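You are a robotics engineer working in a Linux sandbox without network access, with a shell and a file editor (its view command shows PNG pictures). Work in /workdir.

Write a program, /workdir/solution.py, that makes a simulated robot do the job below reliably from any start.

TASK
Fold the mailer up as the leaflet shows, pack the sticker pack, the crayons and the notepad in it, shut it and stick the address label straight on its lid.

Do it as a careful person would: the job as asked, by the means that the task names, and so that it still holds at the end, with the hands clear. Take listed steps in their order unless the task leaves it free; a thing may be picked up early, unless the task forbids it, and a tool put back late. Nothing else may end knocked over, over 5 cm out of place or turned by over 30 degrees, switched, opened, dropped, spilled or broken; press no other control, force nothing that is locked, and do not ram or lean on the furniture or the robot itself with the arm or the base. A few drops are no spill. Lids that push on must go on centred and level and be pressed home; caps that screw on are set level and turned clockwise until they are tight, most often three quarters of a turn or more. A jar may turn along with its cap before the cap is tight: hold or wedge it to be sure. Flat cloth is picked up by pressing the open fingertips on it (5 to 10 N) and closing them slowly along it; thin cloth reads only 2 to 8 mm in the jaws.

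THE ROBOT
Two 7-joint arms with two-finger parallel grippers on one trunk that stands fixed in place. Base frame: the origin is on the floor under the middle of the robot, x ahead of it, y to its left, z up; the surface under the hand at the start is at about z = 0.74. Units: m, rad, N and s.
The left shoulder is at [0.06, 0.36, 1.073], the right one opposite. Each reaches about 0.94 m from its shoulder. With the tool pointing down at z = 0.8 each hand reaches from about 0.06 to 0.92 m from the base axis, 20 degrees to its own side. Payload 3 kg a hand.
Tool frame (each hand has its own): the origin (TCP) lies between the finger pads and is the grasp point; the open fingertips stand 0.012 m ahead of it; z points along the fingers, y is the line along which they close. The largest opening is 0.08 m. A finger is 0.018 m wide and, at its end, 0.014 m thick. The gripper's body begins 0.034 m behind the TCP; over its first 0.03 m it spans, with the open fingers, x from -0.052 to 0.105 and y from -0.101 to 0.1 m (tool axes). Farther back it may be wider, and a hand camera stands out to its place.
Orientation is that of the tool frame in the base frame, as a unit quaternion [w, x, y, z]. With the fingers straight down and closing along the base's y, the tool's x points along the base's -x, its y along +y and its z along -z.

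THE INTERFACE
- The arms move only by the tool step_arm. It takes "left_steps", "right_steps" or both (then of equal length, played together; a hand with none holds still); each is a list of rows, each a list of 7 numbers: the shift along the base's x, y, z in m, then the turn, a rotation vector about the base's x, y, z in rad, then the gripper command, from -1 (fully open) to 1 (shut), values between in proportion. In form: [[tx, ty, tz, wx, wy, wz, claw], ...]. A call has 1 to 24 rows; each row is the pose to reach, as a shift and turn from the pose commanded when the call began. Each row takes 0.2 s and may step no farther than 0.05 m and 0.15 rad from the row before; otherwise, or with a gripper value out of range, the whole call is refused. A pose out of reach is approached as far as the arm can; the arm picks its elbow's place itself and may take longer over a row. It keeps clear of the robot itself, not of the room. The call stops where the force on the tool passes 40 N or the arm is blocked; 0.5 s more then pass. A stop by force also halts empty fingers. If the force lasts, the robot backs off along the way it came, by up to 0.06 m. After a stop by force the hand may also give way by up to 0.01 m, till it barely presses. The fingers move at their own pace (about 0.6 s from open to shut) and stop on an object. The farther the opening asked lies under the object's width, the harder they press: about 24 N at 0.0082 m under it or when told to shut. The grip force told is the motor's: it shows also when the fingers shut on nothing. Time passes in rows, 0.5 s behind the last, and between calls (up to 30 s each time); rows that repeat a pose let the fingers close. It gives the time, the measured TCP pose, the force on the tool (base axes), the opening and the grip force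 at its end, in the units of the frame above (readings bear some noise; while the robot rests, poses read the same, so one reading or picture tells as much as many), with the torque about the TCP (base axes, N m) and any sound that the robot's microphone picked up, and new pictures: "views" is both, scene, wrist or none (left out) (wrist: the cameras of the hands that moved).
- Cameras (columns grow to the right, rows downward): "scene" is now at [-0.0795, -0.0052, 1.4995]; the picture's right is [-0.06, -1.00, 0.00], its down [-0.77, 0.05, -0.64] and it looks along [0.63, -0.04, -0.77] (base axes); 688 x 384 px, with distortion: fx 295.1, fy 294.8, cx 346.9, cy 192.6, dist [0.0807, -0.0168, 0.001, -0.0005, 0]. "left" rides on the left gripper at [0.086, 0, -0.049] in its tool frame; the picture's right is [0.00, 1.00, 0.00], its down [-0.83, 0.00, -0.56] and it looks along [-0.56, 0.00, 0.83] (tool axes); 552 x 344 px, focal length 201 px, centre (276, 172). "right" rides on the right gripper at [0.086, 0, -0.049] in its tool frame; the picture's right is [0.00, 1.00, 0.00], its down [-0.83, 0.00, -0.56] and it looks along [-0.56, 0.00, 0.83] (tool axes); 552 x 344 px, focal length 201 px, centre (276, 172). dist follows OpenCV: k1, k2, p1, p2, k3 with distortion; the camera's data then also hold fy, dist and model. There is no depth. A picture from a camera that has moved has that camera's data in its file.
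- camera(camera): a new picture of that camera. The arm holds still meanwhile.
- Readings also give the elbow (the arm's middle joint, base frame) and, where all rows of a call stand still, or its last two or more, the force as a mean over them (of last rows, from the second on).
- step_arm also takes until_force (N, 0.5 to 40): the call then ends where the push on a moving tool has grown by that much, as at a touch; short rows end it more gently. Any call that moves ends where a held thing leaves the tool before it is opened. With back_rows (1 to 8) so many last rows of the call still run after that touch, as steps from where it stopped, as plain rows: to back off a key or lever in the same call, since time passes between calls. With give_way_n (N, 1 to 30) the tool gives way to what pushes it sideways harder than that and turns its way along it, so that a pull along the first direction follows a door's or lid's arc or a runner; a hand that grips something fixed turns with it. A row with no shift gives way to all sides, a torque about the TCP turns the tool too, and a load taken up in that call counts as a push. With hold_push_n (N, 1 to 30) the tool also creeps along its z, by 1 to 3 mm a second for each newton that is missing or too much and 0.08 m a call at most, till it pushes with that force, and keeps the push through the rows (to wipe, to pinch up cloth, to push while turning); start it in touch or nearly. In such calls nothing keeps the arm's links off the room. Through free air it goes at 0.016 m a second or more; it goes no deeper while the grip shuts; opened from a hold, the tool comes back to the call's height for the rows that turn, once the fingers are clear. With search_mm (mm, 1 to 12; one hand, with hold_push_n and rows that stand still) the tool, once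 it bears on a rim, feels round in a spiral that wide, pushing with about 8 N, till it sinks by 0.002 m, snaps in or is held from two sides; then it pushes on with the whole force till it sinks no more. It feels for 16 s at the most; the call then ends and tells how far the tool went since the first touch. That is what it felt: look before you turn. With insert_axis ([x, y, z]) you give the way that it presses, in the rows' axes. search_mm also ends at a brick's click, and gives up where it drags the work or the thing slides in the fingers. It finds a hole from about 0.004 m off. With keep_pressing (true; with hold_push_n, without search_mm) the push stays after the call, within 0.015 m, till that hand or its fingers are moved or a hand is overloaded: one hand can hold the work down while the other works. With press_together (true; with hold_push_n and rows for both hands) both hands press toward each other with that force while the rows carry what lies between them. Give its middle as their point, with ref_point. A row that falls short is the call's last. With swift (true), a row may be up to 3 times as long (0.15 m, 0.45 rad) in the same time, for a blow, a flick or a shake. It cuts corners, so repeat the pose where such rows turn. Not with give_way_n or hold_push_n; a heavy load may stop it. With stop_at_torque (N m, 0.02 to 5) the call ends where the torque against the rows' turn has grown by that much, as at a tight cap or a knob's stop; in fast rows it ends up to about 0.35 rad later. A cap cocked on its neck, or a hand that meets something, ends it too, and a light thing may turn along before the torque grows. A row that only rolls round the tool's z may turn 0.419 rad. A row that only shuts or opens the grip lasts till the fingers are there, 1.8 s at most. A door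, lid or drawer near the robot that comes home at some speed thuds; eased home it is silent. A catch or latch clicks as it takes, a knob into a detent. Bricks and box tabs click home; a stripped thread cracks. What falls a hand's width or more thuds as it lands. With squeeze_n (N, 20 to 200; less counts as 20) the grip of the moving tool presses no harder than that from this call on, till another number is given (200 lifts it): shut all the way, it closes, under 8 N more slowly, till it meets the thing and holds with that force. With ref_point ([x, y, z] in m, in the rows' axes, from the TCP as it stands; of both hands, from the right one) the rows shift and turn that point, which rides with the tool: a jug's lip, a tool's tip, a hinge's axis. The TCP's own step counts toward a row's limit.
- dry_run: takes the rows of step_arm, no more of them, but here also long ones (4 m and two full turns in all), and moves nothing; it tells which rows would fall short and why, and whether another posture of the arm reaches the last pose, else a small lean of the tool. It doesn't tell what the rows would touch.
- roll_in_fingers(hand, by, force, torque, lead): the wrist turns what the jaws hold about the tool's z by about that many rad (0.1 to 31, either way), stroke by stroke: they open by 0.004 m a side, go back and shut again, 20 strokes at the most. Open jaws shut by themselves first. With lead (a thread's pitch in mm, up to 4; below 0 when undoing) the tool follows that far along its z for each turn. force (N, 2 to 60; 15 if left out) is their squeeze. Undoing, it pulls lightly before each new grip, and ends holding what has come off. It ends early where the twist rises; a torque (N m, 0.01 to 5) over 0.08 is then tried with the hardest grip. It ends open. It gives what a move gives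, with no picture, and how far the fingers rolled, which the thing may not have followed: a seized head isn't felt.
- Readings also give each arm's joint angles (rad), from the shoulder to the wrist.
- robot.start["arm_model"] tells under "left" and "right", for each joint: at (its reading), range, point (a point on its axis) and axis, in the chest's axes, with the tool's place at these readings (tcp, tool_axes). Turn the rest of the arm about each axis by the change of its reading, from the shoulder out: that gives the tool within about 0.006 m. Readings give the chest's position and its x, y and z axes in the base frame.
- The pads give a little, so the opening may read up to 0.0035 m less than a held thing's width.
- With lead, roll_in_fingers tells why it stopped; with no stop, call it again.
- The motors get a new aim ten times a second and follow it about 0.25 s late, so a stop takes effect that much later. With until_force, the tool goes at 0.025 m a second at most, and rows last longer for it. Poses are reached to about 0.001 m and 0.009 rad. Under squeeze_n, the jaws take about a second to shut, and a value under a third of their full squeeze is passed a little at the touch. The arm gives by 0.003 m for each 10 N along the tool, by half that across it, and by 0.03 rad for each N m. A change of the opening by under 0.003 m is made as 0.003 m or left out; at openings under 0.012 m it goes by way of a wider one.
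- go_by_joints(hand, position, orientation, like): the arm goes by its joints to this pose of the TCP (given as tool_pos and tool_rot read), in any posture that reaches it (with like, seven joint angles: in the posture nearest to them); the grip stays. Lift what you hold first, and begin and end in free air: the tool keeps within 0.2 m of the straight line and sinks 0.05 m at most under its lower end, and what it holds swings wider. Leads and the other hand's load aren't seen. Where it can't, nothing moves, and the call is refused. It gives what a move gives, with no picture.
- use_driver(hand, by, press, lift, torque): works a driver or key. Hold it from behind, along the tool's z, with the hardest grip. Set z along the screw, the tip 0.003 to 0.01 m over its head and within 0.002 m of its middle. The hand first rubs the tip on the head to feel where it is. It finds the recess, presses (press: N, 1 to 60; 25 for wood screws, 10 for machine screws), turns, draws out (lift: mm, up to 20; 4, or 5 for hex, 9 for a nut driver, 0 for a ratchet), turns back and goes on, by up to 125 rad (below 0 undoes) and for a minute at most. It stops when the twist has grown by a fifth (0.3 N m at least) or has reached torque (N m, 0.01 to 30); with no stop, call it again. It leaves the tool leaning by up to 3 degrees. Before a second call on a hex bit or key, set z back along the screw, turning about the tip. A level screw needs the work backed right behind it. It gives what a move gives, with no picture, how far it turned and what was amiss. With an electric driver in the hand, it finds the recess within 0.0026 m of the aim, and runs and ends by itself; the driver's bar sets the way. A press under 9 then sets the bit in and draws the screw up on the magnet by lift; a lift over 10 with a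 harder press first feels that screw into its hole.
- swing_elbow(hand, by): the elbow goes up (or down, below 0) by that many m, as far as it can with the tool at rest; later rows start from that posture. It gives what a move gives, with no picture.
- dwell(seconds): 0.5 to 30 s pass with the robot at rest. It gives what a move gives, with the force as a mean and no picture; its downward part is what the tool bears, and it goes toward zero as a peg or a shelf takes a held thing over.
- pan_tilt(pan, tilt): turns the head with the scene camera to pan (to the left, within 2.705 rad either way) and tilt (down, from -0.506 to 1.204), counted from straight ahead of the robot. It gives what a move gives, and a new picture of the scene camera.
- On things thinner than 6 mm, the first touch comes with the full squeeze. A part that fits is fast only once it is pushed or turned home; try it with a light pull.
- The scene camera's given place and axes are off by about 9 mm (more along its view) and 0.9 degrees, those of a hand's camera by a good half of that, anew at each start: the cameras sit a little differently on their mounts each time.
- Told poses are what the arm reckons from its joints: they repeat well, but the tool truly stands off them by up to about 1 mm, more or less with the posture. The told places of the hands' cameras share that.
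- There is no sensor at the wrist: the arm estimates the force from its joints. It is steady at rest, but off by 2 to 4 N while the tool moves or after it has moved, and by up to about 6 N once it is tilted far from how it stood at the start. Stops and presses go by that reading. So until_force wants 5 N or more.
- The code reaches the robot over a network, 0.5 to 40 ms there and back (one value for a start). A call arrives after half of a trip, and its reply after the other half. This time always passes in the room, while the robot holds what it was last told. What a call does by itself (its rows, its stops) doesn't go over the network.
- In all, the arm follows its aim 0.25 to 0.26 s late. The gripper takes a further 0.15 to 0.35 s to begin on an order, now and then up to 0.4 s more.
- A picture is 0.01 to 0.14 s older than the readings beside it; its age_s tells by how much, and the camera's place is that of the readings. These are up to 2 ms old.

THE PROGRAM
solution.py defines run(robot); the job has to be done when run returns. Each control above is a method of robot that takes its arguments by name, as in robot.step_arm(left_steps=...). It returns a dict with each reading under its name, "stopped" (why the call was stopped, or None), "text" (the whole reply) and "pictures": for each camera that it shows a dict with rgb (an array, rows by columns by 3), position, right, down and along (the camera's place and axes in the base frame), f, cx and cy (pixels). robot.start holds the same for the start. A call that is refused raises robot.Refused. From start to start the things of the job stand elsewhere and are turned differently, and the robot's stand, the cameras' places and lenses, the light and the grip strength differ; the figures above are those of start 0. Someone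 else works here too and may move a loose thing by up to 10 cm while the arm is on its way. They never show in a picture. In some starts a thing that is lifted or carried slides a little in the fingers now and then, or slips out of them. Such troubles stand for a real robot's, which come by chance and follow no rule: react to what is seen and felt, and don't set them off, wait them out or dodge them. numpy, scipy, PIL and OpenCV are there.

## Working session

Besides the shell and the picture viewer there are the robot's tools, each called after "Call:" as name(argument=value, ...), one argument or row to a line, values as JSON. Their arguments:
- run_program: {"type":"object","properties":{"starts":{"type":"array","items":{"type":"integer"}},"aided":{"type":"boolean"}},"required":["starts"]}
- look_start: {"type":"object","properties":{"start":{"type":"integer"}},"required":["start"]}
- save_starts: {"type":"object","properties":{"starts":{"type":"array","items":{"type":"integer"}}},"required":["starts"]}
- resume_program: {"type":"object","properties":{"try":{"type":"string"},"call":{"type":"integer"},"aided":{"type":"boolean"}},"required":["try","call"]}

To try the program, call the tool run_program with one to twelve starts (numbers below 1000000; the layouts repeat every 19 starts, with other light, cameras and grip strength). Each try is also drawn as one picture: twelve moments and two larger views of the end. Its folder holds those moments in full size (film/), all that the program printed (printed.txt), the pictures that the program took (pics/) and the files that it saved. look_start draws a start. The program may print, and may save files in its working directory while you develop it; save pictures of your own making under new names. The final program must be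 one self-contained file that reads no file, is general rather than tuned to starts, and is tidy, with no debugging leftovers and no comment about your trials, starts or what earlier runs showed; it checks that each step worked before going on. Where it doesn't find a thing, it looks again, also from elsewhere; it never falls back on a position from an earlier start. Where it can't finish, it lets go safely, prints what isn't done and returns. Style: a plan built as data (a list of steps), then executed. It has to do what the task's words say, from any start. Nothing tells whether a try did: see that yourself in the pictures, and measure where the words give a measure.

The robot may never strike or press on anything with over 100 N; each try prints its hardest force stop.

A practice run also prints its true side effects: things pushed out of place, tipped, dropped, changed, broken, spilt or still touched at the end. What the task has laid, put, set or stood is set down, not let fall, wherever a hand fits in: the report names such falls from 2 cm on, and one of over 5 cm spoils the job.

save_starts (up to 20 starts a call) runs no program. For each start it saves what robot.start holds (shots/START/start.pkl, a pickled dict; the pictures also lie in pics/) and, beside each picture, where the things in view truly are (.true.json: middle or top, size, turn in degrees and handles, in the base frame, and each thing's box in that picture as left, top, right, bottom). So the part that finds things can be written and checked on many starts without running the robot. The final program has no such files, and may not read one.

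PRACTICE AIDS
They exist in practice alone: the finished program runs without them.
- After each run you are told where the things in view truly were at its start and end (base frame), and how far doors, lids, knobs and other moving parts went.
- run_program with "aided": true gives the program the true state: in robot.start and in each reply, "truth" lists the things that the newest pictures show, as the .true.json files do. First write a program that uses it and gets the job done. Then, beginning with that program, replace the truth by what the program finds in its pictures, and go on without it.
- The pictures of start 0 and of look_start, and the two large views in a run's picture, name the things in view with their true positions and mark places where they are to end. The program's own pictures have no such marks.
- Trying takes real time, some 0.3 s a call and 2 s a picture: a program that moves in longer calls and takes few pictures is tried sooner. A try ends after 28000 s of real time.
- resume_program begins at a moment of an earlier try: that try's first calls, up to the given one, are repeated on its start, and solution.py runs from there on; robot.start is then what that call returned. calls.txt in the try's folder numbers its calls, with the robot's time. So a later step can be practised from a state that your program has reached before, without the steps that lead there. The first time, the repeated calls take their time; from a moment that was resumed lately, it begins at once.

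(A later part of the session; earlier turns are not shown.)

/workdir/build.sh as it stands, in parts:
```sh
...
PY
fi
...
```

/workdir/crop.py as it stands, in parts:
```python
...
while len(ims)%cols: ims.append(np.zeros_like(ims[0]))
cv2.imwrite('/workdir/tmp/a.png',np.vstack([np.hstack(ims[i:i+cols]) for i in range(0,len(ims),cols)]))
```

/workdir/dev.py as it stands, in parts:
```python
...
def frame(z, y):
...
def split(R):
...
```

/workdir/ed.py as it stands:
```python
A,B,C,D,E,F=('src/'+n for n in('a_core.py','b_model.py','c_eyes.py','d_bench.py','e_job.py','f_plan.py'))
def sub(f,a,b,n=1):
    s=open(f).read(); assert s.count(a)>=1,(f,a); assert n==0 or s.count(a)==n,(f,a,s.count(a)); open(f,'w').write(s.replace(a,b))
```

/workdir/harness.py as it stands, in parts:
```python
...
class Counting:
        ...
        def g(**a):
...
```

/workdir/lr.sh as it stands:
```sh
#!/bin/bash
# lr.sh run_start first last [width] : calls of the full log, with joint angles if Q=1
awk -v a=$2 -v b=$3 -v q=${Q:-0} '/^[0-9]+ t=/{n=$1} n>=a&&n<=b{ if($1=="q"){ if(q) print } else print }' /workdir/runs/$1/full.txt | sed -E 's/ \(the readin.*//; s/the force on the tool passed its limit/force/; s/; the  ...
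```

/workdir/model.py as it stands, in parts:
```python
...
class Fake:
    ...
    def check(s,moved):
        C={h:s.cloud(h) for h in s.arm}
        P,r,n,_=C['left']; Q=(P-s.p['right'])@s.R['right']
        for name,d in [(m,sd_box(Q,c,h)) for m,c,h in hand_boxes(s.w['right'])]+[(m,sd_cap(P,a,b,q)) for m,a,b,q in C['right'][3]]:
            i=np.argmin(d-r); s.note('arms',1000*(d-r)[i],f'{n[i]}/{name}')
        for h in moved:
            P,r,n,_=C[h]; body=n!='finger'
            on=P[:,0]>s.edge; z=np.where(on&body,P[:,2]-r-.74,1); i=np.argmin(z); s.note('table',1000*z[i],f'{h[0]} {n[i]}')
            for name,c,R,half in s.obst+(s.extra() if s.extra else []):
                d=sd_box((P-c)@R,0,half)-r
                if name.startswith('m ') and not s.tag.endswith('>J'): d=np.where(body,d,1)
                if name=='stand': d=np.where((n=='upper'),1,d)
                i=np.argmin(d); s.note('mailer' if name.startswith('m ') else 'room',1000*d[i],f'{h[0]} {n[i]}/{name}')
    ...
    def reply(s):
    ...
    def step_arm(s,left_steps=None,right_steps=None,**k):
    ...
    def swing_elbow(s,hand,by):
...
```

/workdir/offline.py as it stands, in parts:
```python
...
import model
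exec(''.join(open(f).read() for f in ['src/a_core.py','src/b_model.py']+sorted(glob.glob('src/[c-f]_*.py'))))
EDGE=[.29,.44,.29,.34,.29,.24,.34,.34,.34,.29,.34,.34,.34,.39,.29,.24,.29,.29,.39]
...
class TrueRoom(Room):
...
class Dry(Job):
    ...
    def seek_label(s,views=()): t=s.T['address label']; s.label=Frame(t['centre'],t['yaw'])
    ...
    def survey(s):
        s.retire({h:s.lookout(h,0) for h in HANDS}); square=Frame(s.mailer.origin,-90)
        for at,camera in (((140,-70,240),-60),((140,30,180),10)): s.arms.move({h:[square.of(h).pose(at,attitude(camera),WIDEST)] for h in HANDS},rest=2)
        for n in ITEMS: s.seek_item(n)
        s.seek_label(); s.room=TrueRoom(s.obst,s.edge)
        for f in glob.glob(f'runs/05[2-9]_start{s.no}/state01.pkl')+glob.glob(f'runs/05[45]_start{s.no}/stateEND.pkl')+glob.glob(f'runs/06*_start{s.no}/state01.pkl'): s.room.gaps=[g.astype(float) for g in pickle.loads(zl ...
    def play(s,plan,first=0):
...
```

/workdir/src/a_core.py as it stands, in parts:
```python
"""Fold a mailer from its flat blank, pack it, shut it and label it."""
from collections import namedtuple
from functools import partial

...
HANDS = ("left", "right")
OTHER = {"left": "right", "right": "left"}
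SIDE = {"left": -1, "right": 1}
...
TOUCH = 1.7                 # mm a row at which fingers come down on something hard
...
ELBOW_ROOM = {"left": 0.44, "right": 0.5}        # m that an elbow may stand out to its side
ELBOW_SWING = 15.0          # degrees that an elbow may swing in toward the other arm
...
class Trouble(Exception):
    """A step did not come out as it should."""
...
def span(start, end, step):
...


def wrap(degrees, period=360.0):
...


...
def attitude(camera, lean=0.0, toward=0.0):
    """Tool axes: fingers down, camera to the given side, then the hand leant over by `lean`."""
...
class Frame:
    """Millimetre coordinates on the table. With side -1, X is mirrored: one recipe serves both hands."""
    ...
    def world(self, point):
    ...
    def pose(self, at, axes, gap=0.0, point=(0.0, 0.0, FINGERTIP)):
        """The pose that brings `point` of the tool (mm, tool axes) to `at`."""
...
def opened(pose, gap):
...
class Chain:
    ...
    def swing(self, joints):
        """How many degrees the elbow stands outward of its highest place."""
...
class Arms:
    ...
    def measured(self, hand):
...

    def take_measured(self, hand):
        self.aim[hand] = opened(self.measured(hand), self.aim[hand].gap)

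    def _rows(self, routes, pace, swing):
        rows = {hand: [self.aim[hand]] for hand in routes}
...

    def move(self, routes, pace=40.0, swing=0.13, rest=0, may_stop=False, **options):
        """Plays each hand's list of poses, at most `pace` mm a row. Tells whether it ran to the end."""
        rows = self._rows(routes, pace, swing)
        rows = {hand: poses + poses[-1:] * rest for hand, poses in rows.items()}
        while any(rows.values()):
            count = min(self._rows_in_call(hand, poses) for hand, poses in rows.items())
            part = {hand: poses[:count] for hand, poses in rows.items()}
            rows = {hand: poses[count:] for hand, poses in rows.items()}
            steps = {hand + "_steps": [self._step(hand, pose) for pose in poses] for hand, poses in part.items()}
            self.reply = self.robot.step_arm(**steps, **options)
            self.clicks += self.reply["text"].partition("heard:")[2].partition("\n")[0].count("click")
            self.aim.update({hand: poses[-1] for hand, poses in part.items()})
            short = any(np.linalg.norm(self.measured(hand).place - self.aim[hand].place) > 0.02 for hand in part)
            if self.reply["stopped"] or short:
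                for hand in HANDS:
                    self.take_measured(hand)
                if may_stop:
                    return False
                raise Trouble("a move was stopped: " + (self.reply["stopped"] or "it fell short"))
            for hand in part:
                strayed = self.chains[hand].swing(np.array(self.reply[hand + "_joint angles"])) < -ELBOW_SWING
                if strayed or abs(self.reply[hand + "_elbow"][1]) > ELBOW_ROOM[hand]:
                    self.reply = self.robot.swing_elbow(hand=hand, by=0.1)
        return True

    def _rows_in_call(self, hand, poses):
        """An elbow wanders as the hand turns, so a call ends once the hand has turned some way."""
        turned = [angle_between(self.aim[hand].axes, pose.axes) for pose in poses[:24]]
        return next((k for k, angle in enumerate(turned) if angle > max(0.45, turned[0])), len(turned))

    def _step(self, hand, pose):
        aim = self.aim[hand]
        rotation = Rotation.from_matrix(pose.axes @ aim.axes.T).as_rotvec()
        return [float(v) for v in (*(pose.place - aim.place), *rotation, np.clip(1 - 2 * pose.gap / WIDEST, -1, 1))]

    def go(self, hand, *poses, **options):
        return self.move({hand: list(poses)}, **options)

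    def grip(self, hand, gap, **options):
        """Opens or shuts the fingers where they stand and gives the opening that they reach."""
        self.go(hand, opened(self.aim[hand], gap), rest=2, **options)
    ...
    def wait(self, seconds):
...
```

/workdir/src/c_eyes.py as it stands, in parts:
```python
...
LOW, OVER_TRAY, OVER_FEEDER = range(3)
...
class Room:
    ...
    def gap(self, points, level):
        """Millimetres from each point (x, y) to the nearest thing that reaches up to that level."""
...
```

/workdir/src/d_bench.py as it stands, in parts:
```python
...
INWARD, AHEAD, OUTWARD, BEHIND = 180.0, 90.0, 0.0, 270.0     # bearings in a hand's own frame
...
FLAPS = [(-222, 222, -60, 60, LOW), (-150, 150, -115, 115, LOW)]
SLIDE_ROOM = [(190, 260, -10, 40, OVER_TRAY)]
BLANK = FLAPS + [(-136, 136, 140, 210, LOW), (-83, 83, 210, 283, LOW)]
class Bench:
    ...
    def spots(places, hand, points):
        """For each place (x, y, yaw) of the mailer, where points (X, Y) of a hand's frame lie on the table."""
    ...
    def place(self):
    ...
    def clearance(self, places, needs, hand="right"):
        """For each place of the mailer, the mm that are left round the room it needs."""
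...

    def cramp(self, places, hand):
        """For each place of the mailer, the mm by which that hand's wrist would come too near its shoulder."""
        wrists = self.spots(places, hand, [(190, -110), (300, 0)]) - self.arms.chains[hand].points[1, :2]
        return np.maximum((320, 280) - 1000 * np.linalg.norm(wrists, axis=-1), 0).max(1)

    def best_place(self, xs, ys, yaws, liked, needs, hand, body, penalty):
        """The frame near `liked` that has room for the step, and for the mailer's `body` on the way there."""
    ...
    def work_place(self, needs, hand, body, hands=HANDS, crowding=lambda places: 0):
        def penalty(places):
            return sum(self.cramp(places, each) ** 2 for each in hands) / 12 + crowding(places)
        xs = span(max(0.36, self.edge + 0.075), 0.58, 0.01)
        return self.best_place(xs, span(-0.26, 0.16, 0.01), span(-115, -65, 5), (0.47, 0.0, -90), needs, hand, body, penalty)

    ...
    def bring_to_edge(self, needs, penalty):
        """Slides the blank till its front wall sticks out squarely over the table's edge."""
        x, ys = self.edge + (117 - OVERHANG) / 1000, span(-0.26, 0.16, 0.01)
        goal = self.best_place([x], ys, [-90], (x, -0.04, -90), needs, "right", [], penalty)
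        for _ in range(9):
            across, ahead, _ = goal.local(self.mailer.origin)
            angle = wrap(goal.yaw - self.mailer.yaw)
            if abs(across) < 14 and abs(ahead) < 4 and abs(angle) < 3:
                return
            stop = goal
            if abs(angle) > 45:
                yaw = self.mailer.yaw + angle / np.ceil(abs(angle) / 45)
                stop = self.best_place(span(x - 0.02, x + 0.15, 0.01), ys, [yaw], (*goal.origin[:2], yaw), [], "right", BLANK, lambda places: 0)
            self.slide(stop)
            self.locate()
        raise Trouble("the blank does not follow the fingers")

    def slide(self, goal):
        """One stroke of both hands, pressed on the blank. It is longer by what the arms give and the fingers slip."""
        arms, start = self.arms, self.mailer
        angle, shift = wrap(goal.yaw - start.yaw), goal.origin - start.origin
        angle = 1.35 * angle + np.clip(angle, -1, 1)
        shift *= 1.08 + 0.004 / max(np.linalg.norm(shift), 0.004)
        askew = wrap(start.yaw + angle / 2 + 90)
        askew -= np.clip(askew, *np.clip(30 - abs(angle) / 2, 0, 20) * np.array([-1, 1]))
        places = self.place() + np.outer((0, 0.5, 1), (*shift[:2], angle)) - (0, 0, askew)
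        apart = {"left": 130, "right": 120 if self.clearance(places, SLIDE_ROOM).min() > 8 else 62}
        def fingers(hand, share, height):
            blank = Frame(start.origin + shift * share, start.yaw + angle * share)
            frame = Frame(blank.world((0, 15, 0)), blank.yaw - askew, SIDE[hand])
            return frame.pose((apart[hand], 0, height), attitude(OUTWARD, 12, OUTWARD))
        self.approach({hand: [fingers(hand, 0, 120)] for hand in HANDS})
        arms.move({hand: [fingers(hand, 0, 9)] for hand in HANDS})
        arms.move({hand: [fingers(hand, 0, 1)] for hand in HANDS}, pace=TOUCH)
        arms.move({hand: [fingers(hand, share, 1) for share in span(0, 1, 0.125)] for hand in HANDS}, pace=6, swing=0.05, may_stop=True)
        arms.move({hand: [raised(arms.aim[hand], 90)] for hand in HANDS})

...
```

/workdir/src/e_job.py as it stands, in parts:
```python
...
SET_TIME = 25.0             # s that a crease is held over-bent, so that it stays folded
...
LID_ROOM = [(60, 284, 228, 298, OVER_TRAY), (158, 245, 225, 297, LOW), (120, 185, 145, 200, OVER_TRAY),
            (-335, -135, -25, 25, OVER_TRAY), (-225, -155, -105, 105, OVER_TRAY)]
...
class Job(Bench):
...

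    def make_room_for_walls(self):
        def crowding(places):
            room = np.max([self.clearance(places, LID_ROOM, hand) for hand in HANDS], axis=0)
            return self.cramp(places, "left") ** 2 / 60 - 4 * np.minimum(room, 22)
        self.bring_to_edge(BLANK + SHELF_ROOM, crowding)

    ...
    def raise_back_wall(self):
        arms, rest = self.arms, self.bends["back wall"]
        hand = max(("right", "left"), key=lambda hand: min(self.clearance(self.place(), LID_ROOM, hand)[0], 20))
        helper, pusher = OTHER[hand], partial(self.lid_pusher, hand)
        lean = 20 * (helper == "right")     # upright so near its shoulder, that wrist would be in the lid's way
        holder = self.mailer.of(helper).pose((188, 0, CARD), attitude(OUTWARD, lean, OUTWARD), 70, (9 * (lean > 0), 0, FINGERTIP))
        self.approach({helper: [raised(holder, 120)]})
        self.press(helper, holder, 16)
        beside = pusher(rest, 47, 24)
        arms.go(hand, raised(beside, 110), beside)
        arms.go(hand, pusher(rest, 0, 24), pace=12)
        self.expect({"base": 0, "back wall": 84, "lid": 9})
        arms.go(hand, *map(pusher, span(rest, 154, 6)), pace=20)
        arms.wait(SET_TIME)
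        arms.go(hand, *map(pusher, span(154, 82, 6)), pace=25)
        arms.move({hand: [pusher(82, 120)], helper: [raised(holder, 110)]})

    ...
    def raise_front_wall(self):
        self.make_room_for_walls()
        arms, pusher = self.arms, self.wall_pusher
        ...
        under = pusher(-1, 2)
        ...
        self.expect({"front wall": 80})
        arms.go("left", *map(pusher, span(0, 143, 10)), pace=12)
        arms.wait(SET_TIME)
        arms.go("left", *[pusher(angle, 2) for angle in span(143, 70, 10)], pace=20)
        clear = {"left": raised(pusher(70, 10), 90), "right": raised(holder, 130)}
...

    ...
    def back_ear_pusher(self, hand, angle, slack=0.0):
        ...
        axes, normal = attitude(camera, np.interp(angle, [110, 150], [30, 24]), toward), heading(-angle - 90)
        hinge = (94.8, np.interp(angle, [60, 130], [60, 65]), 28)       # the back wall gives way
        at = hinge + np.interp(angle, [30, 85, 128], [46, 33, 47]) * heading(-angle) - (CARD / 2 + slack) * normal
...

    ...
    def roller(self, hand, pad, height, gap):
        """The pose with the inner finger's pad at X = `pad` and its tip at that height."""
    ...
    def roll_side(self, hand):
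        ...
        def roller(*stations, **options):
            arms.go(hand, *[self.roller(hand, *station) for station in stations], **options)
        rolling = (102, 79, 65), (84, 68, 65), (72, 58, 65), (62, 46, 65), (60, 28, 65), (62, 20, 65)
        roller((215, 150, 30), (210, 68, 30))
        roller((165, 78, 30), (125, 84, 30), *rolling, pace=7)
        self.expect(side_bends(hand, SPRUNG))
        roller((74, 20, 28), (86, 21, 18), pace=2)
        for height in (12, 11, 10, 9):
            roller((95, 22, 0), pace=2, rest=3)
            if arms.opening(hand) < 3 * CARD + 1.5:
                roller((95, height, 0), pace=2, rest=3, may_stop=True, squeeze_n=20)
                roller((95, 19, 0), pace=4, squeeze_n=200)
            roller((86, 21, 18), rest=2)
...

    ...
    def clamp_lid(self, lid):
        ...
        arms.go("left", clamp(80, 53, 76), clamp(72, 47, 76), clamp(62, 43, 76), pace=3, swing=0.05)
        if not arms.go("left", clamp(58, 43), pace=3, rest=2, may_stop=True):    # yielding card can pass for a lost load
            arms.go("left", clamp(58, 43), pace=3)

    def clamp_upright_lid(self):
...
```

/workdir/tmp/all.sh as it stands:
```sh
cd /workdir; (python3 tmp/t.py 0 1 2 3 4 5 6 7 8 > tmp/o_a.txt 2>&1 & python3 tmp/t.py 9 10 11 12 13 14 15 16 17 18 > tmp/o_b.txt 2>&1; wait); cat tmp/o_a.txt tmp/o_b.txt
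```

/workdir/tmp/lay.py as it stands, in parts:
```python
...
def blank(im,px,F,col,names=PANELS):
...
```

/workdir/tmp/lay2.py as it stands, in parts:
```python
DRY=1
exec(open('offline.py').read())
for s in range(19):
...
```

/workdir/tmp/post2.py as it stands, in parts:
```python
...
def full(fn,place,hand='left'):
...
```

```bash
cd /workdir && grep -A1 -h "slide:906" runs/068_start22/full.txt | grep -v "^--" | paste - - | sed -E 's/ \(the readin.*measured one//; s/the force on the tool passed its limit/force/' | cut -c1-220; grep -c "stopped in row" runs/0[56]*/log.txt | grep -v ":0" | tr '\n' ' '; grep -h "slide.*stopped" runs/0[56]*/log.txt | wc -l;  grep -l "slide.*stopped" runs/0[56]*/log.txt
```

```text
23 t=22 slide:906 l 22,155,5 F -4,-2,12 o0.0 g17 | r -37,-27,5 F 5,-1,8 o0.0 g15  	      q [ 0.1  0.5  0.4  2.6  0.1  0.  -1.1] [ 0.5  0.5  0.1  2.4  0.7  0.2 -1.7]
24 t=24 slide:906 l 38,153,5 F 1,-1,1 o6.8 | r -58,-15,5 F 1,0,1 o0.0 g15 stopped in row 7 (left hand): force at 40 N (the readings 	      q [ 0.   0.5  0.4  2.5 -0.   0.1 -1.3] [ 0.5  0.5  0.2  2.4  0.8  0.1 -1.6]
41 t=40 slide:906 l -51,134,5 F 1,0,1 o0.0 g16 | r 24,-42,5 F 0,-1,1 o0.0 g16 stopped in row 3 (left hand): force at 40 N (the readings 	      q [ 0.3  0.5  0.4  2.6  0.7 -0.2 -1.1] [ 0.9  0.6 -0.3  2.2  0.9  0.5 -2.2]
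58 t=61 slide:906 l -33,146,5 F -1,-0,8 o8.6 | r -1,-44,5 F 0,-0,2 o0.0 g16 stopped in row 9 (left hand): force at 40 N (the readings 	      q [ 0.2  0.5  0.4  2.6  0.5 -0.1 -1.3] [ 0.9  0.5 -0.3  2.3  1.   0.4 -2. ]
75 t=79 slide:906 l -71,124,5 F 2,-1,2 o10.1 | r 33,-37,6 F 1,0,0 o0.0 g15 stopped in row 4 (left hand): force at 40 N (the readings 	      q [ 0.3  0.5  0.4  2.6  0.7 -0.2 -1.2] [ 0.9  0.6 -0.3  2.2  0.9  0.5 -2.2]
92 t=100 slide:906 l -40,141,4 F -5,-3,13 o0.0 g16 | r 8,-46,5 F 4,1,9 o0.0 g16  	      q [ 0.2  0.5  0.4  2.6  0.5  0.  -1.5] [ 0.9  0.5 -0.2  2.3  1.1  0.3 -2. ]
93 t=102 slide:906 l 4,140,5 F -5,-0,12 o0.0 g16 | r -29,-50,5 F 7,-2,10 o0.0 g16  	      q [ 0.2  0.5  0.3  2.4  0.2  0.2 -1.7] [ 1.   0.5 -0.2  2.4  1.3  0.2 -1.7]
94 t=104 slide:906 l 20,133,5 F -4,2,12 o0.0 g16 | r -43,-49,5 F 5,-2,10 o0.0 g17  	      q [ 0.2  0.5  0.3  2.3  0.2  0.3 -1.8] [ 1.   0.5 -0.2  2.4  1.4  0.1 -1.6]
111 t=122 slide:906 l -127,38,5 F 3,1,0 o0.7 | r 61,5,5 F 0,0,0 o0.0 g16 stopped in row 4 (left hand): force at 40 N (the readings 	      q [ 0.4  0.5  0.4  2.6  0.7 -0.2 -1.1] [ 0.9  0.6 -0.3  2.3  0.9  0.5 -2.2]
128 t=142 slide:906 l -124,53,5 F 1,1,1 o0.4 | r 59,-2,5 F 0,0,2 o0.0 g14 stopped in row 8 (left hand): force at 40 N (the readings 	      q [ 0.3  0.5  0.4  2.6  0.5 -0.1 -1.1] [ 1.   0.5 -0.3  2.3  1.   0.4 -2.2]
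145 t=161 slide:906 l -121,67,4 F 0,-4,13 o0.0 g17 | r 54,-10,5 F 3,5,10 o0.0 g15  	      q [ 0.2  0.5  0.4  2.6  0.4 -0.  -1.3] [ 1.   0.5 -0.3  2.4  1.1  0.3 -2. ]
146 t=163 slide:906 l -105,96,5 F 2,2,2 o8.6 g3 | r 43,-29,5 F 0,-1,5 o0.0 g14 stopped in row 7 (left hand): force at 40 N (the readings 	      q [ 0.2  0.5  0.3  2.5  0.2  0.2 -1.5] [ 1.1  0.5 -0.3  2.4  1.3  0.2 -1.9]
162 t=180 slide:906 l -133,16,5 F 4,-0,12 o0.0 g14 | r 116,-3,5 F 3,7,11 o0.0 g16  	      q [ 0.9  0.5 -0.2  2.4  1.2  0.3 -2.1] [ 1.   0.5 -0.4  2.5  1.4  0.3 -2.2]
runs/050_start0/log.txt:1 runs/052_start5/log.txt:4 runs/052_start7/log.txt:6 runs/053_start11/log.txt:2 runs/053_start4/log.txt:10 runs/053_start5/log.txt:4 runs/056_start0/log.txt:2 runs/061_start0/log.txt:2 runs/062_start0/log.txt:2 runs/063_start0/log.txt:2 runs/064_start0/log.txt:2 runs/065_start0/log.txt:1 runs/068_start22/log.txt:11 runs/068_start23/log.txt:4 runs/068_start26/log.txt:3 runs/068_start27/log.txt:6 runs/068_start29/log.txt:4 runs/068_start32/log.txt:4 runs/068_start33/log.txt:6 runs/068_start35/log.txt:6 runs/068_start37/log.txt:4 runs/069_start33/log.txt:1 14
runs/052_start5/log.txt
runs/053_start4/log.txt
runs/068_start22/log.txt
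```

```bash
cd /workdir && Q=1 ./lr.sh 068_start21 119 127 100 | paste - - | cut -c1-200; python3 - <<'EOF'
import re,glob,numpy as np
for f in sorted(glob.glob('runs/068*/full.txt')):
    L=open(f).read().split('\n'); place=''; out={}; step=''
    for a,b in zip(L,L[1:]):
        if a.startswith('=='): step=a.split()[1]
        if a.startswith('  #'): place=a.split()[3]
        if b.startswith('      q') and 'fold_back_ear' in a:
            q=np.array(re.findall(r'-?\d+\.\d*',b),float).reshape(2,7)[int(step=='4')]
            out.setdefault((step,place),[]).append(q)
    for k,v in out.items():
        v=np.array(v); print(f[9:16],k,'j1',v[:,0].min(),v[:,0].max(),'j2',v[:,1].min(),'j3',v[:,2].min(),v[:,2].max(),'j4',v[:,3].max(),'j5',v[:,4].min(),v[:,4].max(),'j6',v[:,5].min())
EOF
```

```text
119 t=190 fold_back_ear:1098 l -66,-62,39 F 3,-2,17 o2.7 g36 | r 265,78,151 F 1,-0,1 o76.0  	      q [ 0.9  0.5 -0.4  2.3  1.3  0.8 -2.6] [ 0.9 -0.3 -0.9  2.9 -0.1  0.4 -0.9]
120 t=192 fold_back_ear:1098 l -66,-62,39 F 3,-2,15 o2.7 g36 | r 211,58,103 F 1,1,1 o72.9  	      q [ 0.9  0.5 -0.4  2.3  1.3  0.8 -2.6] [ 1.7 -0.4 -1.6  2.9  0.3  0.1 -1.5]
121 t=193 fold_back_ear:1098 l -66,-62,39 F 2,-4,18 o2.7 g36 | r 154,51,25 F 2,0,3 o69.8  	      q [ 0.9  0.5 -0.4  2.3  1.3  0.8 -2.6] [ 2.4 -0.7 -2.2  2.7  0.3 -0.2 -1.6]
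122 t=195 fold_back_ear:1099 l -66,-62,39 F 2,-3,15 o2.7 g36 | r 131,8,25 F 4,1,-1 o45.2  	      q [ 0.9  0.5 -0.4  2.3  1.3  0.8 -2.6] [ 2.6 -0.8 -2.1  2.8  0.5 -0.6 -1.3]
123 t=197 fold_back_ear:1099 l -66,-61,39 F 2,-4,16 o2.7 g36 | r 123,9,27 F 2,1,-0 o36.7  right hand	      q [ 0.9  0.5 -0.4  2.3  1.3  0.8 -2.6] [ 2.9 -0.6 -2.4  2.8  0.1 -0.6 -0.6]
124 t=198 fold_back_ear:1099 l -66,-61,39 F 2,-4,16 o2.7 g36 | r 121,10,28 F 2,0,-0 o33.5  right han	      q [ 0.9  0.5 -0.4  2.3  1.3  0.8 -2.6] [ 2.9 -0.6 -2.4  2.8  0.1 -0.6 -0.6]
125 t=199 fold_back_ear:1099 l -66,-61,39 F 2,-3,16 o2.7 g36 | r 118,14,31 F 3,0,-0 o29.6  right han	      q [ 0.9  0.5 -0.4  2.3  1.3  0.8 -2.6] [ 2.9 -0.6 -2.4  2.8  0.2 -0.6 -0.6]
126 t=201 fold_back_ear:1101 l -66,-61,39 F 2,-4,17 o2.7 g36 | r 105,19,31 F 3,1,-1 o23.8  right han	      q [ 0.9  0.5 -0.4  2.3  1.3  0.8 -2.6] [ 2.9 -0.7 -2.3  2.7  0.6 -0.6 -0.6]
127 t=202 fold_back_ear:1101 l -66,-61,39 F 1,-3,17 o2.7 g36 | r 101,22,32 F 3,1,-1 o17.2  right han	      q [ 0.9  0.5 -0.4  2.3  1.3  0.8 -2.6] [ 2.9 -0.7 -2.3  2.7  0.6 -0.6 -0.7]
  TROUBLE a move was stopped: it fell short	
start21 ('4', '0.466,-0.021,-25') j1 0.9 2.9 j2 -0.8 j3 -2.4 -0.9 j4 2.9 j5 -0.1 0.6 j6 -0.6
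start21 ('4', '0.469,-0.021,-25') j1 0.9 2.9 j2 -0.8 j3 -2.4 -0.8 j4 2.9 j5 -0.0 0.6 j6 -0.6
start22 ('4', '0.455,0.030,-5') j1 0.8 1.2 j2 -0.2 j3 -0.8 -0.0 j4 2.7 j5 0.1 2.5 j6 -0.2
start22 ('5', '0.470,-0.000,-0') j1 0.7 1.1 j2 -0.2 j3 -0.9 0.0 j4 2.7 j5 0.0 2.3 j6 -0.1
start23 ('4', '0.475,-0.000,-0') j1 0.6 1.0 j2 -0.2 j3 -0.7 0.1 j4 2.7 j5 0.1 2.3 j6 -0.1
start23 ('5', '0.455,-0.021,-0') j1 0.8 1.1 j2 -0.2 j3 -0.9 0.0 j4 2.7 j5 0.0 2.4 j6 -0.1
start26 ('4', '0.417,-0.050,14') j1 0.6 0.9 j2 -0.3 j3 -0.8 -0.1 j4 2.8 j5 -0.1 2.1 j6 0.1
start26 ('5', '0.427,-0.090,25') j1 0.9 1.8 j2 -0.2 j3 -1.2 0.3 j4 2.9 j5 0.1 2.8 j6 -0.5
start27 ('4', '0.471,-0.069,5') j1 0.5 0.8 j2 -0.2 j3 -0.8 -0.0 j4 2.7 j5 0.0 2.1 j6 0.0
start27 ('5', '0.481,-0.111,-0') j1 0.5 1.0 j2 -0.1 j3 -0.6 0.5 j4 2.6 j5 0.2 2.2 j6 -0.5
start29 ('4', '0.483,-0.079,-0') j1 0.5 0.8 j2 -0.2 j3 -0.8 -0.0 j4 2.7 j5 0.0 2.2 j6 0.0
start29 ('5', '0.475,-0.119,5') j1 0.7 1.0 j2 -0.1 j3 -0.6 0.2 j4 2.7 j5 0.2 2.4 j6 -0.4
start32 ('4', '0.465,-0.019,0') j1 0.7 1.3 j2 -0.2 j3 -1.1 0.0 j4 2.7 j5 -0.1 2.3 j6 -0.1
start32 ('5', '0.473,-0.090,7') j1 0.7 1.2 j2 -0.2 j3 -0.7 0.2 j4 2.7 j5 0.2 2.4 j6 -0.3
start37 ('4', '0.468,-0.030,0') j1 0.6 0.9 j2 -0.2 j3 -0.8 0.1 j4 2.7 j5 0.0 2.3 j6 -0.1
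start37 ('5', '0.468,-0.090,5') j1 0.7 1.2 j2 -0.2 j3 -0.6 0.2 j4 2.7 j5 0.2 2.4 j6 -0.3
```

```bash
cd /workdir && cp -r src tmp/src_068 && cat > tmp/ed2.py <<'EOF'
exec(open('ed.py').read())
sub(A,'''"""Fold a mailer from its flat blank, pack it, shut it and label it."""
from collections''','''"""Fold a mailer from its flat blank, pack it, shut it and label it."""
import re
from collections''')
old=open(A).read(); i=old.index('    def move(self, routes'); j=old.index('    def _rows_in_call')
sub(A,old[i:j],'''    def move(self, routes, pace=40.0, swing=0.13, rest=0, may_stop=False, **options):
        """Plays each hand's list of poses, at most `pace` mm a row. Tells whether it ran to the end."""
        resting = {hand: [pose] for hand, pose in self.aim.items() if hand not in routes}
        rows = {hand: poses + poses[-1:] * rest for hand, poses in self._rows(routes, pace, swing).items()}
        while any(rows.values()):
            count = min(self._rows_in_call(hand, poses) for hand, poses in rows.items())
            stop = self._call({hand: poses[:count] for hand, poses in rows.items()}, **options)
            # Card that springs away from half-open fingers passes for a lost load.
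            sprang = re.search(r"row (\\d+).*left the tool", stop) if all(poses[count - 1].gap for poses in rows.values()) else None
            if stop and not (sprang or may_stop):
                raise Trouble("a move was stopped: " + stop)
            if stop and resting:
                self._call(self._rows(resting, 3.0, swing))     # a stop also takes the other hand's push away
            if stop and not sprang:
                return False
            if sprang:
                rows = self._rows({hand: poses[int(sprang[1]):] for hand, poses in rows.items()}, pace, swing)
            else:
                rows = {hand: poses[count:] for hand, poses in rows.items()}
            self._mind_elbows(routes)
        return True

    def _call(self, rows, **options):
        """Plays the rows in one call and tells why it stopped, if it did."""
        steps = {hand + "_steps": [self._step(hand, pose) for pose in poses] for hand, poses in rows.items()}
        self.reply = self.robot.step_arm(**steps, **options)
        self.clicks += self.reply["text"].partition("heard:")[2].partition("\\n")[0].count("click")
        self.aim.update({hand: poses[-1] for hand, poses in rows.items()})
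        short = any(np.linalg.norm(self.measured(hand).place - self.aim[hand].place) > 0.02 for hand in rows)
        stop = self.reply["stopped"] or "it fell short" * short
        if stop:
            self.aim = {hand: opened(self.measured(hand), pose.gap) for hand, pose in self.aim.items()}
        return stop

    def _mind_elbows(self, hands):
        for hand in hands:
            strayed = self.chains[hand].swing(np.array(self.reply[hand + "_joint angles"])) < -ELBOW_SWING
            if strayed or abs(self.reply[hand + "_elbow"][1]) > ELBOW_ROOM[hand]:
                self.reply = self.robot.swing_elbow(hand=hand, by=0.1)

''')
sub(A,'''    def take_measured(self, hand):
        self.aim[hand] = opened(self.measured(hand), self.aim[hand].gap)

''','')
sub(E,'''        if not arms.go("left", clamp(58, 43), pace=3, rest=2, may_stop=True):    # yielding card can pass for a lost load
            arms.go("left", clamp(58, 43), pace=3)
''','''        arms.go("left", clamp(58, 43), pace=3, rest=2)
''')
sub(E,'''            roller((95, 22, 0), pace=2, rest=3)
''','''            roller((95, 22, 0), pace=2, rest=3, may_stop=True)
''')
sub(E,'''        arms.go("left", *map(pusher, span(0, 143, 10)), pace=12)
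        arms.wait(SET_TIME)
        arms.go("left", *[pusher(angle, 2) for angle in span(143, 70, 10)], pace=20)''','''        arms.go("left", *map(pusher, span(0, 128, 10)), pace=12)
        arms.go("left", pusher(140), pace=TOUCH, may_stop=True)     # here the ears meet the side flaps
        arms.wait(SET_TIME)
        arms.go("left", *[pusher(angle, 2) for angle in span(130, 70, 10)], pace=20)''')
sub(E,'''        arms, rest = self.arms, self.bends["back wall"]
        hand = max(("right", "left"), key=lambda hand: min(self.clearance(self.place(), LID_ROOM, hand)[0], 20))
''','''        arms, rest = self.arms, max(self.bends["back wall"], 20)
        hand = max(("right", "left"), key=lambda hand: min(self.lid_room(self.place(), hand)[0], 20))
''')
sub(E,'''    def make_room_for_walls(self):
        def crowding(places):
            room = np.max([self.clearance(places, LID_ROOM, hand) for hand in HANDS], axis=0)
''','''    def lid_room(self, places, hand):
        """For each place of the mailer, the mm to spare if that hand is to push the lid up."""
        return np.minimum(self.clearance(places, LID_ROOM, hand), self.from_shoulder(places, OTHER[hand], (260, 0)) - 300)

    def make_room_for_walls(self):
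        def crowding(places):
            room = np.max([self.lid_room(places, hand) for hand in HANDS], axis=0)
''')
sub(D,'''    def cramp(self, places, hand):
        """For each place of the mailer, the mm by which that hand's wrist would come too near its shoulder."""
        wrists = self.spots(places, hand, [(190, -110), (300, 0)]) - self.arms.chains[hand].points[1, :2]
        return np.maximum((320, 280) - 1000 * np.linalg.norm(wrists, axis=-1), 0).max(1)
''','''    def from_shoulder(self, places, hand, point):
        """For each place of the mailer, the mm from a hand's shoulder to a point (X, Y) of its frame."""
        return 1000 * np.linalg.norm(self.spots(places, hand, [point])[:, 0] - self.arms.chains[hand].points[1, :2], axis=1)

    def cramp(self, places, hand):
        """For each place of the mailer, the mm by which that hand's wrist would come too near its shoulder."""
        return np.maximum(320 - self.from_shoulder(places, hand, (190, -110)), 280 - self.from_shoulder(places, hand, (300, 0))).clip(0)
''')
sub(D,'''        return self.best_place(xs, span(-0.26, 0.16, 0.01), span(-115, -65, 5), (0.47, 0.0, -90), needs, hand, body, penalty)''',
'''        yaws = SIDE[hand] * span(-10, 25, 5) - 90       # turned farther back, the mailer would have that hand lean on its shoulder
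        return self.best_place(xs, span(-0.26, 0.16, 0.01), yaws, (0.47, 0.0, -90), needs, hand, body, penalty)''')
sub(D,'''            frame = Frame(blank.world((0, 15, 0)), blank.yaw - askew, SIDE[hand])
            return frame.pose((apart[hand], 0, height), attitude(OUTWARD, 12, OUTWARD))
''','''            frame = Frame(blank.world((0, 15 if askew else 40, 0)), blank.yaw - askew, SIDE[hand])
            axes = attitude(OUTWARD, 15, 40 - SIDE[hand] * wrap(frame.yaw + 90))        # never leaning toward the shoulder
            return frame.pose((apart[hand], 0, height + np.abs(axes[2, :2]) @ (9, 14)), axes)
''')
sub(D,'''        arms.move({hand: [fingers(hand, 0, 9)] for hand in HANDS})
        arms.move({hand: [fingers(hand, 0, 1)] for hand in HANDS}, pace=TOUCH)
        arms.move({hand: [fingers(hand, share, 1) for''','''        arms.move({hand: [fingers(hand, 0, 7)] for hand in HANDS})
        arms.move({hand: [fingers(hand, 0, -1)] for hand in HANDS}, pace=TOUCH)
        arms.move({hand: [fingers(hand, share, -1) for''')
sub(D,"SLIDE_ROOM = [(190, 260, -10, 40, OVER_TRAY)]","SLIDE_ROOM = [(190, 260, -10, 65, OVER_TRAY)]")
sub(D,"for _ in range(9):\n            across","for _ in range(12):\n            across")
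EOF
python3 tmp/ed2.py && grep -n "take_measured" src/*.py harness.py; ./build.sh && bash tmp/all.sh
```

```text
1551 solution.py
== 0 edge 0.29 sim 674s real 20s 0.38,-0.07,0 | 0.45,-0.01,0 | 0.45,-0.03,10 | 0.45,0.00,0 | 0.47,0.00,0 | 0.47,-0.10,-5 | 0.47,0.00,0

== 1 edge 0.44 sim 654s real 20s 0.53,-0.03,0 | 0.52,0.00,0 | 0.52,0.00,0 | 0.52,0.00,0 | 0.52,0.00,0 | 0.52,0.00,0

== 2 edge 0.29 sim 664s real 16s 0.38,-0.02,0 | 0.42,0.02,-10 | 0.47,-0.03,-20 | 0.45,-0.01,10 | 0.47,0.01,-5 | 0.47,0.00,0
   5>fold_back_ear: arms -6 (bar/cap)
   6>raise_side: room 1 (l slab/tray)
== 3 edge 0.34 sim 704s real 25s 0.43,-0.03,77 | 0.43,-0.03,38 | 0.43,-0.03,0 | 0.45,0.00,-5 | 0.47,0.00,0 | 0.47,0.00,0 | 0.47,0.00,0 | 0.47,0.00,0

== 4 edge 0.29 sim 678s real 19s 0.38,-0.07,-25 | 0.38,-0.07,0 | 0.47,0.00,0 | 0.46,0.00,5 | 0.47,0.00,0 | 0.47,0.00,0 | 0.47,-0.06,0

== 5 edge 0.24 sim 689s real 15s 0.33,-0.11,0 | 0.40,-0.07,20 | 0.44,-0.15,10 | 0.45,-0.12,10 | 0.48,-0.05,-10 | 0.47,-0.14,0 | 0.47,-0.05,0
   4>fold_front_ear: arms -5 (cap/bar)
   5>locate>J: mailer -5 (l finger/m tuck flap)
   5>fold_back_ear: room -2 (l cam/tray)
   6>raise_side: room 1 (l slab/tray)
   15: room -10 (l slab/leaflet)
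== 6 edge 0.34 sim 669s real 14s 0.43,-0.09,0 | 0.47,0.00,0 | 0.47,0.00,0 | 0.47,0.00,0 | 0.47,0.00,0 | 0.47,-0.03,0

== 7 edge 0.34 sim 697s real 15s 0.43,-0.14,0 | 0.42,-0.05,15 | 0.45,-0.15,5 | 0.45,-0.10,5 | 0.47,0.00,0 | 0.46,-0.08,-5 | 0.47,0.00,0
   3: room 4 (l slab/tray)
   4>fold_back_ear: room 2 (r cam/feeder)
   5>fold_back_ear: room -1 (l cam/tray)
== 8 edge 0.34 sim 678s real 27s 0.43,-0.08,0 | 0.42,-0.07,15 | 0.50,-0.12,-5 | 0.46,-0.08,10 | 0.47,0.00,0 | 0.47,-0.04,0

== 9 edge 0.29 sim 663s real 16s 0.38,-0.05,0 | 0.44,0.00,0 | 0.47,-0.05,-5 | 0.47,-0.03,5 | 0.47,0.00,0 | 0.47,0.00,0
   5>fold_back_ear: room 0 (l cam/tray)
== 10 edge 0.34 sim 659s real 17s 0.43,-0.09,0 | 0.46,-0.09,5 | 0.47,-0.14,5 | 0.47,-0.10,10 | 0.47,0.00,0 | 0.47,-0.07,0

== 11 edge 0.34 sim 658s real 25s 0.43,-0.05,0 | 0.47,0.00,0 | 0.46,0.00,0 | 0.47,0.00,0 | 0.47,0.00,0 | 0.47,-0.04,-5

== 12 edge 0.34 sim 671s real 19s 0.43,-0.09,0 | 0.45,-0.08,10 | 0.47,-0.13,5 | 0.45,-0.16,10 | 0.47,0.00,0 | 0.47,-0.04,0

== 13 edge 0.39 sim 671s real 15s 0.48,-0.07,0 | 0.47,-0.03,0 | 0.47,-0.10,5 | 0.47,-0.03,5 | 0.47,0.00,0 | 0.47,-0.06,-5

== 14 edge 0.29 sim 669s real 13s 0.38,-0.13,0 | 0.42,0.00,25 | 0.48,-0.07,-5 | 0.42,-0.04,10 | 0.47,0.00,0 | 0.47,-0.02,0
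   1>slide: room -5 (r slab/feeder)
   5>locate>J: mailer -10 (l finger/m tuck flap)
   15: room -2 (l slab/leaflet)
== 15 edge 0.24 sim 707s real 14s 0.33,-0.09,0 | 0.41,-0.06,20 | 0.45,-0.13,10 | 0.45,-0.11,10 | 0.47,0.00,0 | 0.47,-0.07,0 | 0.45,0.00,0
   1>slide: room -1 (r cam/feeder)
   5>locate>J: mailer -0 (l slab/m tuck flap)
   5>fold_back_ear: room -1 (l cam/tray)
   6>raise_side: room 1 (l slab/tray)
== 16 edge 0.29 sim 671s real 15s 0.38,-0.15,0 | 0.56,-0.05,-10 | 0.50,-0.09,-10 | 0.50,-0.12,-10 | 0.47,-0.01,0 | 0.47,-0.08,5
   1>slide: room -9 (r cam/feeder)
   4>carry: room 4 (l cam/tray)
   6>raise_side: room -1 (l slab/tray)
   6>square_back_wall: room 3 (l l7/leaflet)
== 17 edge 0.29 sim 671s real 17s 0.38,-0.07,0 | 0.47,-0.03,5 | 0.44,-0.02,10 | 0.46,0.00,5 | 0.47,0.00,0 | 0.47,-0.04,0

== 18 edge 0.39 sim 660s real 20s 0.48,-0.05,0 | 0.47,-0.04,0 | 0.47,-0.11,5 | 0.47,-0.06,5 | 0.47,0.00,0 | 0.47,-0.04,0
```

```bash
cd /workdir && cat > tmp/ed2.py <<'EOF'
exec(open('ed.py').read())
sub(D,"blank.world((0, 15 if askew else 40, 0))","blank.world((0, 15, 0))")
sub(D,"SLIDE_ROOM = [(190, 260, -10, 65, OVER_TRAY)]","SLIDE_ROOM = [(190, 260, 0, 55, OVER_TRAY), (100, 170, 100, 140, OVER_TRAY)]")
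sub('offline.py',"+glob.glob(f'runs/06*_start{s.no}/state01.pkl'):","+sorted(f for f in glob.glob('runs/0[6-9]*_start*/state01.pkl') if int(f.split('start')[1].split('/')[0])%19==s.no):")
EOF
python3 tmp/ed2.py; cat > tmp/roomv.py <<'EOF'
DRY=1
exec(open('offline.py').read())
ims=[]
for s in map(int,sys.argv[1:]):
    d=Dry(s); d.survey(); g=d.room.gaps; T=TrueRoom(d.obst,d.edge).gaps
    im=np.full(g[0].shape+(3,),255,np.uint8)
    for k,c in enumerate([(0,200,200),(0,120,255),(0,0,160)]): im[g[k]<0]=c
    im[np.abs(T[0])<4.1]=(255,0,0)
    im=cv2.resize(im[:190,50:350][::-1,::-1],None,fx=1.8,fy=1.8,interpolation=cv2.INTER_NEAREST); cv2.putText(im,str(s),(250,330),0,.8,(0,0,0),2); ims.append(im)
cv2.imwrite('tmp/a.png',np.vstack([np.hstack(ims[i:i+2]) for i in range(0,len(ims),2)]))
EOF
python3 tmp/roomv.py 5 14 15 16
```

```text
(no output)
```

View /workdir/tmp/a.png

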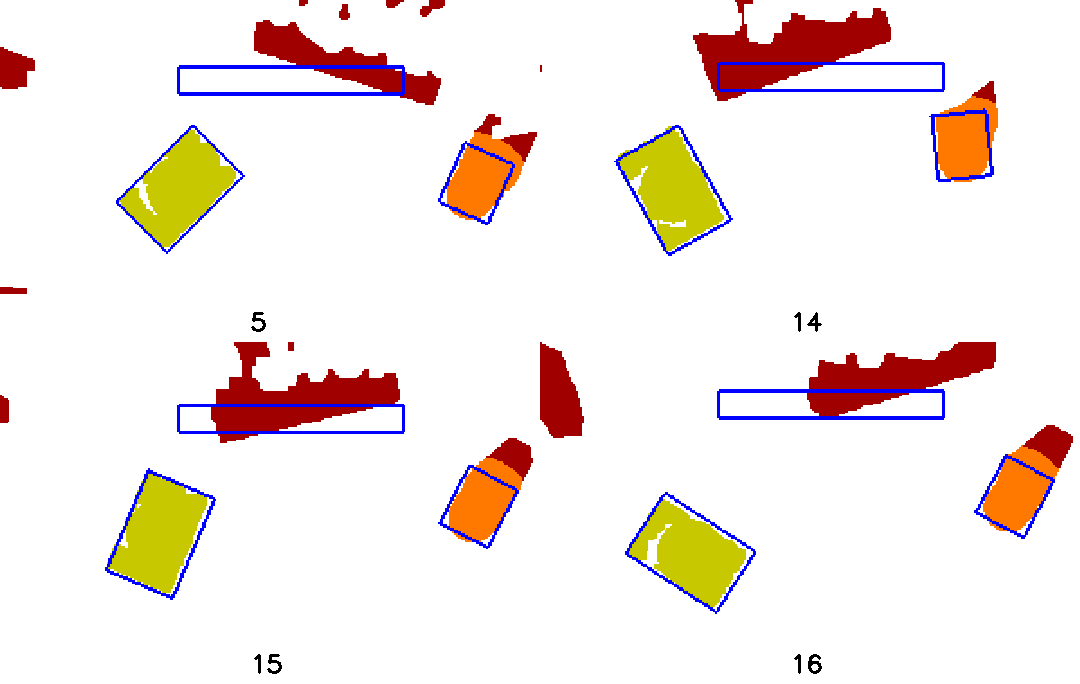

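```bash
cd /workdir && cat > tmp/ed2.py <<'EOF'
exec(open('ed.py').read())
sub('model.py',"                if name=='stand': d=","                if name=='leaflet' and getattr(s,'room',None): d=np.where((P[:,2]-r<1.0)&(P[:,0]>.6)&(np.abs(P[:,1]+.03)<.27),s.room.gap(P[:,:2],2)/1000-r,1)\n                if name=='stand': d=")
sub('offline.py',"s.seek_label(); s.room=TrueRoom(s.obst,s.edge)","s.seek_label(); s.room=s.fake.room=TrueRoom(s.obst,s.edge)")
EOF
python3 tmp/ed2.py; bash tmp/all.sh | grep -v '^$' | sed 's/ edge.*real [0-9]*s//' | awk '/^==/{h=$0;next} {if(h)print h; h=""; print}'
```

```text
== 2 0.38,-0.04,0 | 0.43,0.03,-10 | 0.47,-0.02,-20 | 0.43,-0.01,10 | 0.46,0.00,-5 | 0.47,0.00,0
   3: room -0 (r slab/feeder)
   4>fold_back_ear: room 1 (r cam/feeder)
   5>fold_back_ear: arms -5 (cap/cap)
== 3 0.43,-0.02,77 | 0.43,-0.02,38 | 0.43,-0.02,0 | 0.45,0.03,-5 | 0.47,0.00,0 | 0.47,0.00,0 | 0.47,0.00,0 | 0.47,0.00,0
   3: arms -3 (slab/bar)
== 5 0.33,-0.11,0 | 0.42,-0.08,20 | 0.44,-0.15,10 | 0.45,-0.12,10 | 0.48,-0.05,-10 | 0.47,-0.14,0 | 0.47,-0.05,0
   4>fold_front_ear: arms -6 (cap/bar)
   5>fold_back_ear: room -2 (l cam/tray)
   6>raise_side: room 1 (l slab/tray)
== 7 0.43,-0.14,0 | 0.42,-0.05,15 | 0.53,-0.15,-20 | 0.44,-0.09,10 | 0.47,0.00,0 | 0.46,-0.08,-5 | 0.47,0.00,0
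   3: room 4 (l slab/tray)
   4>fold_back_ear: room 2 (r cam/feeder)
   5>fold_back_ear: room -2 (l cam/tray)
== 8 0.43,-0.07,0 | 0.47,-0.07,5 | 0.48,-0.11,0 | 0.46,-0.07,10 | 0.47,0.00,0 | 0.47,-0.04,0
   4>fold_back_ear: room 2 (r cam/feeder)
   5>fold_back_ear: room -2 (l cam/tray)
== 9 0.38,-0.05,0 | 0.44,0.00,0 | 0.47,-0.05,-5 | 0.47,-0.03,5 | 0.47,0.00,0 | 0.47,0.00,0
   5>fold_back_ear: room 0 (l cam/tray)
== 10 0.43,-0.08,0 | 0.48,-0.08,0 | 0.47,-0.12,5 | 0.47,-0.08,10 | 0.47,0.00,0 | 0.47,-0.07,0
   5>fold_back_ear: room -2 (l cam/tray)
== 13 0.48,-0.05,0 | 0.47,-0.02,0 | 0.47,-0.09,5 | 0.47,-0.02,0 | 0.47,0.00,0 | 0.47,-0.06,-5
   5>fold_back_ear: room 1 (l cam/tray)
== 14 0.38,-0.13,0 | 0.43,0.00,25 | 0.48,-0.07,-5 | 0.42,-0.04,10 | 0.47,0.00,0 | 0.47,-0.02,0
   5>locate>J: mailer -6 (l slab/m tuck flap)
== 15 0.33,-0.10,0 | 0.43,-0.07,15 | 0.45,-0.13,10 | 0.45,-0.12,10 | 0.47,0.00,0 | 0.47,-0.07,0 | 0.44,-0.02,10
   5>fold_back_ear: room -1 (l cam/tray)
== 16 0.38,-0.11,0 | 0.41,-0.08,25 | 0.49,-0.10,-5 | 0.50,-0.02,-25 | 0.47,0.00,0 | 0.47,-0.08,5
   4>fold_front_ear: arms -12 (cap/bar)
   5>locate>J: mailer -11 (l finger/m tuck flap)
   5>fold_back_ear: room 2 (l cam/tray)
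   7>locate>J: mailer -3 (r finger/m right lid wing)
== 18 0.48,-0.04,0 | 0.47,-0.03,0 | 0.47,-0.09,5 | 0.47,-0.05,5 | 0.47,0.00,0 | 0.47,-0.04,0
   5>fold_back_ear: room -1 (l cam/tray)
   6>raise_side: room 4 (l slab/tray)
```

```bash
cd /workdir && cat > tmp/ed2.py <<'EOF'
exec(open('ed.py').read())
sub(E,"hinge = (94.8, np.interp(angle, [60, 130], [60, 65]), 28)       # the back wall gives way","hinge = (94.8, np.interp(angle, [60, 130], [60, 65]), np.interp(angle, [12, 40], [32, 28]))      # the back wall gives way")
sub(E,'''        rolling = (102, 79, 65), (84, 68, 65), (72, 58, 65), (62, 46, 65), (60, 28, 65), (62, 20, 65)
        roller((215, 150, 30), (210, 68, 30))
        roller((165, 78, 30), (125, 84, 30), *rolling, pace=7)
''','''        rolling = (102, 79, 65), (84, 68, 65), (72, 58, 65), (62, 46, 65), (60, 28, 65), (62, 20, 65)
        if self.bends.get(hand + " inner wall", 0) < 20:
            roller((215, 150, 30), (210, 68, 30))
            roller((165, 78, 30), (125, 84, 30), *rolling, pace=7)
        else:       # a side that has sprung back hangs over the ears, so its outer wall has to stand up first
            shelf = partial(self.side_shelf, hand, along=-6)
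            arms.go(hand, self.roller(hand, 215, 150, 30), shelf((165, 110), 25, 70), shelf((165, 42), 25, 70))
            arms.go(hand, shelf((130, 42), 25, 70), shelf((105, 45), 25, 70), shelf((105, 45), 12, 55), pace=6, swing=0.07)
            roller((57, 43, 48), (60, 28, 46), (62, 20, 44), pace=6, swing=0.07)
''')
EOF
python3 tmp/ed2.py; ./build.sh "tries=3"
```

```text
1685 solution.py
```

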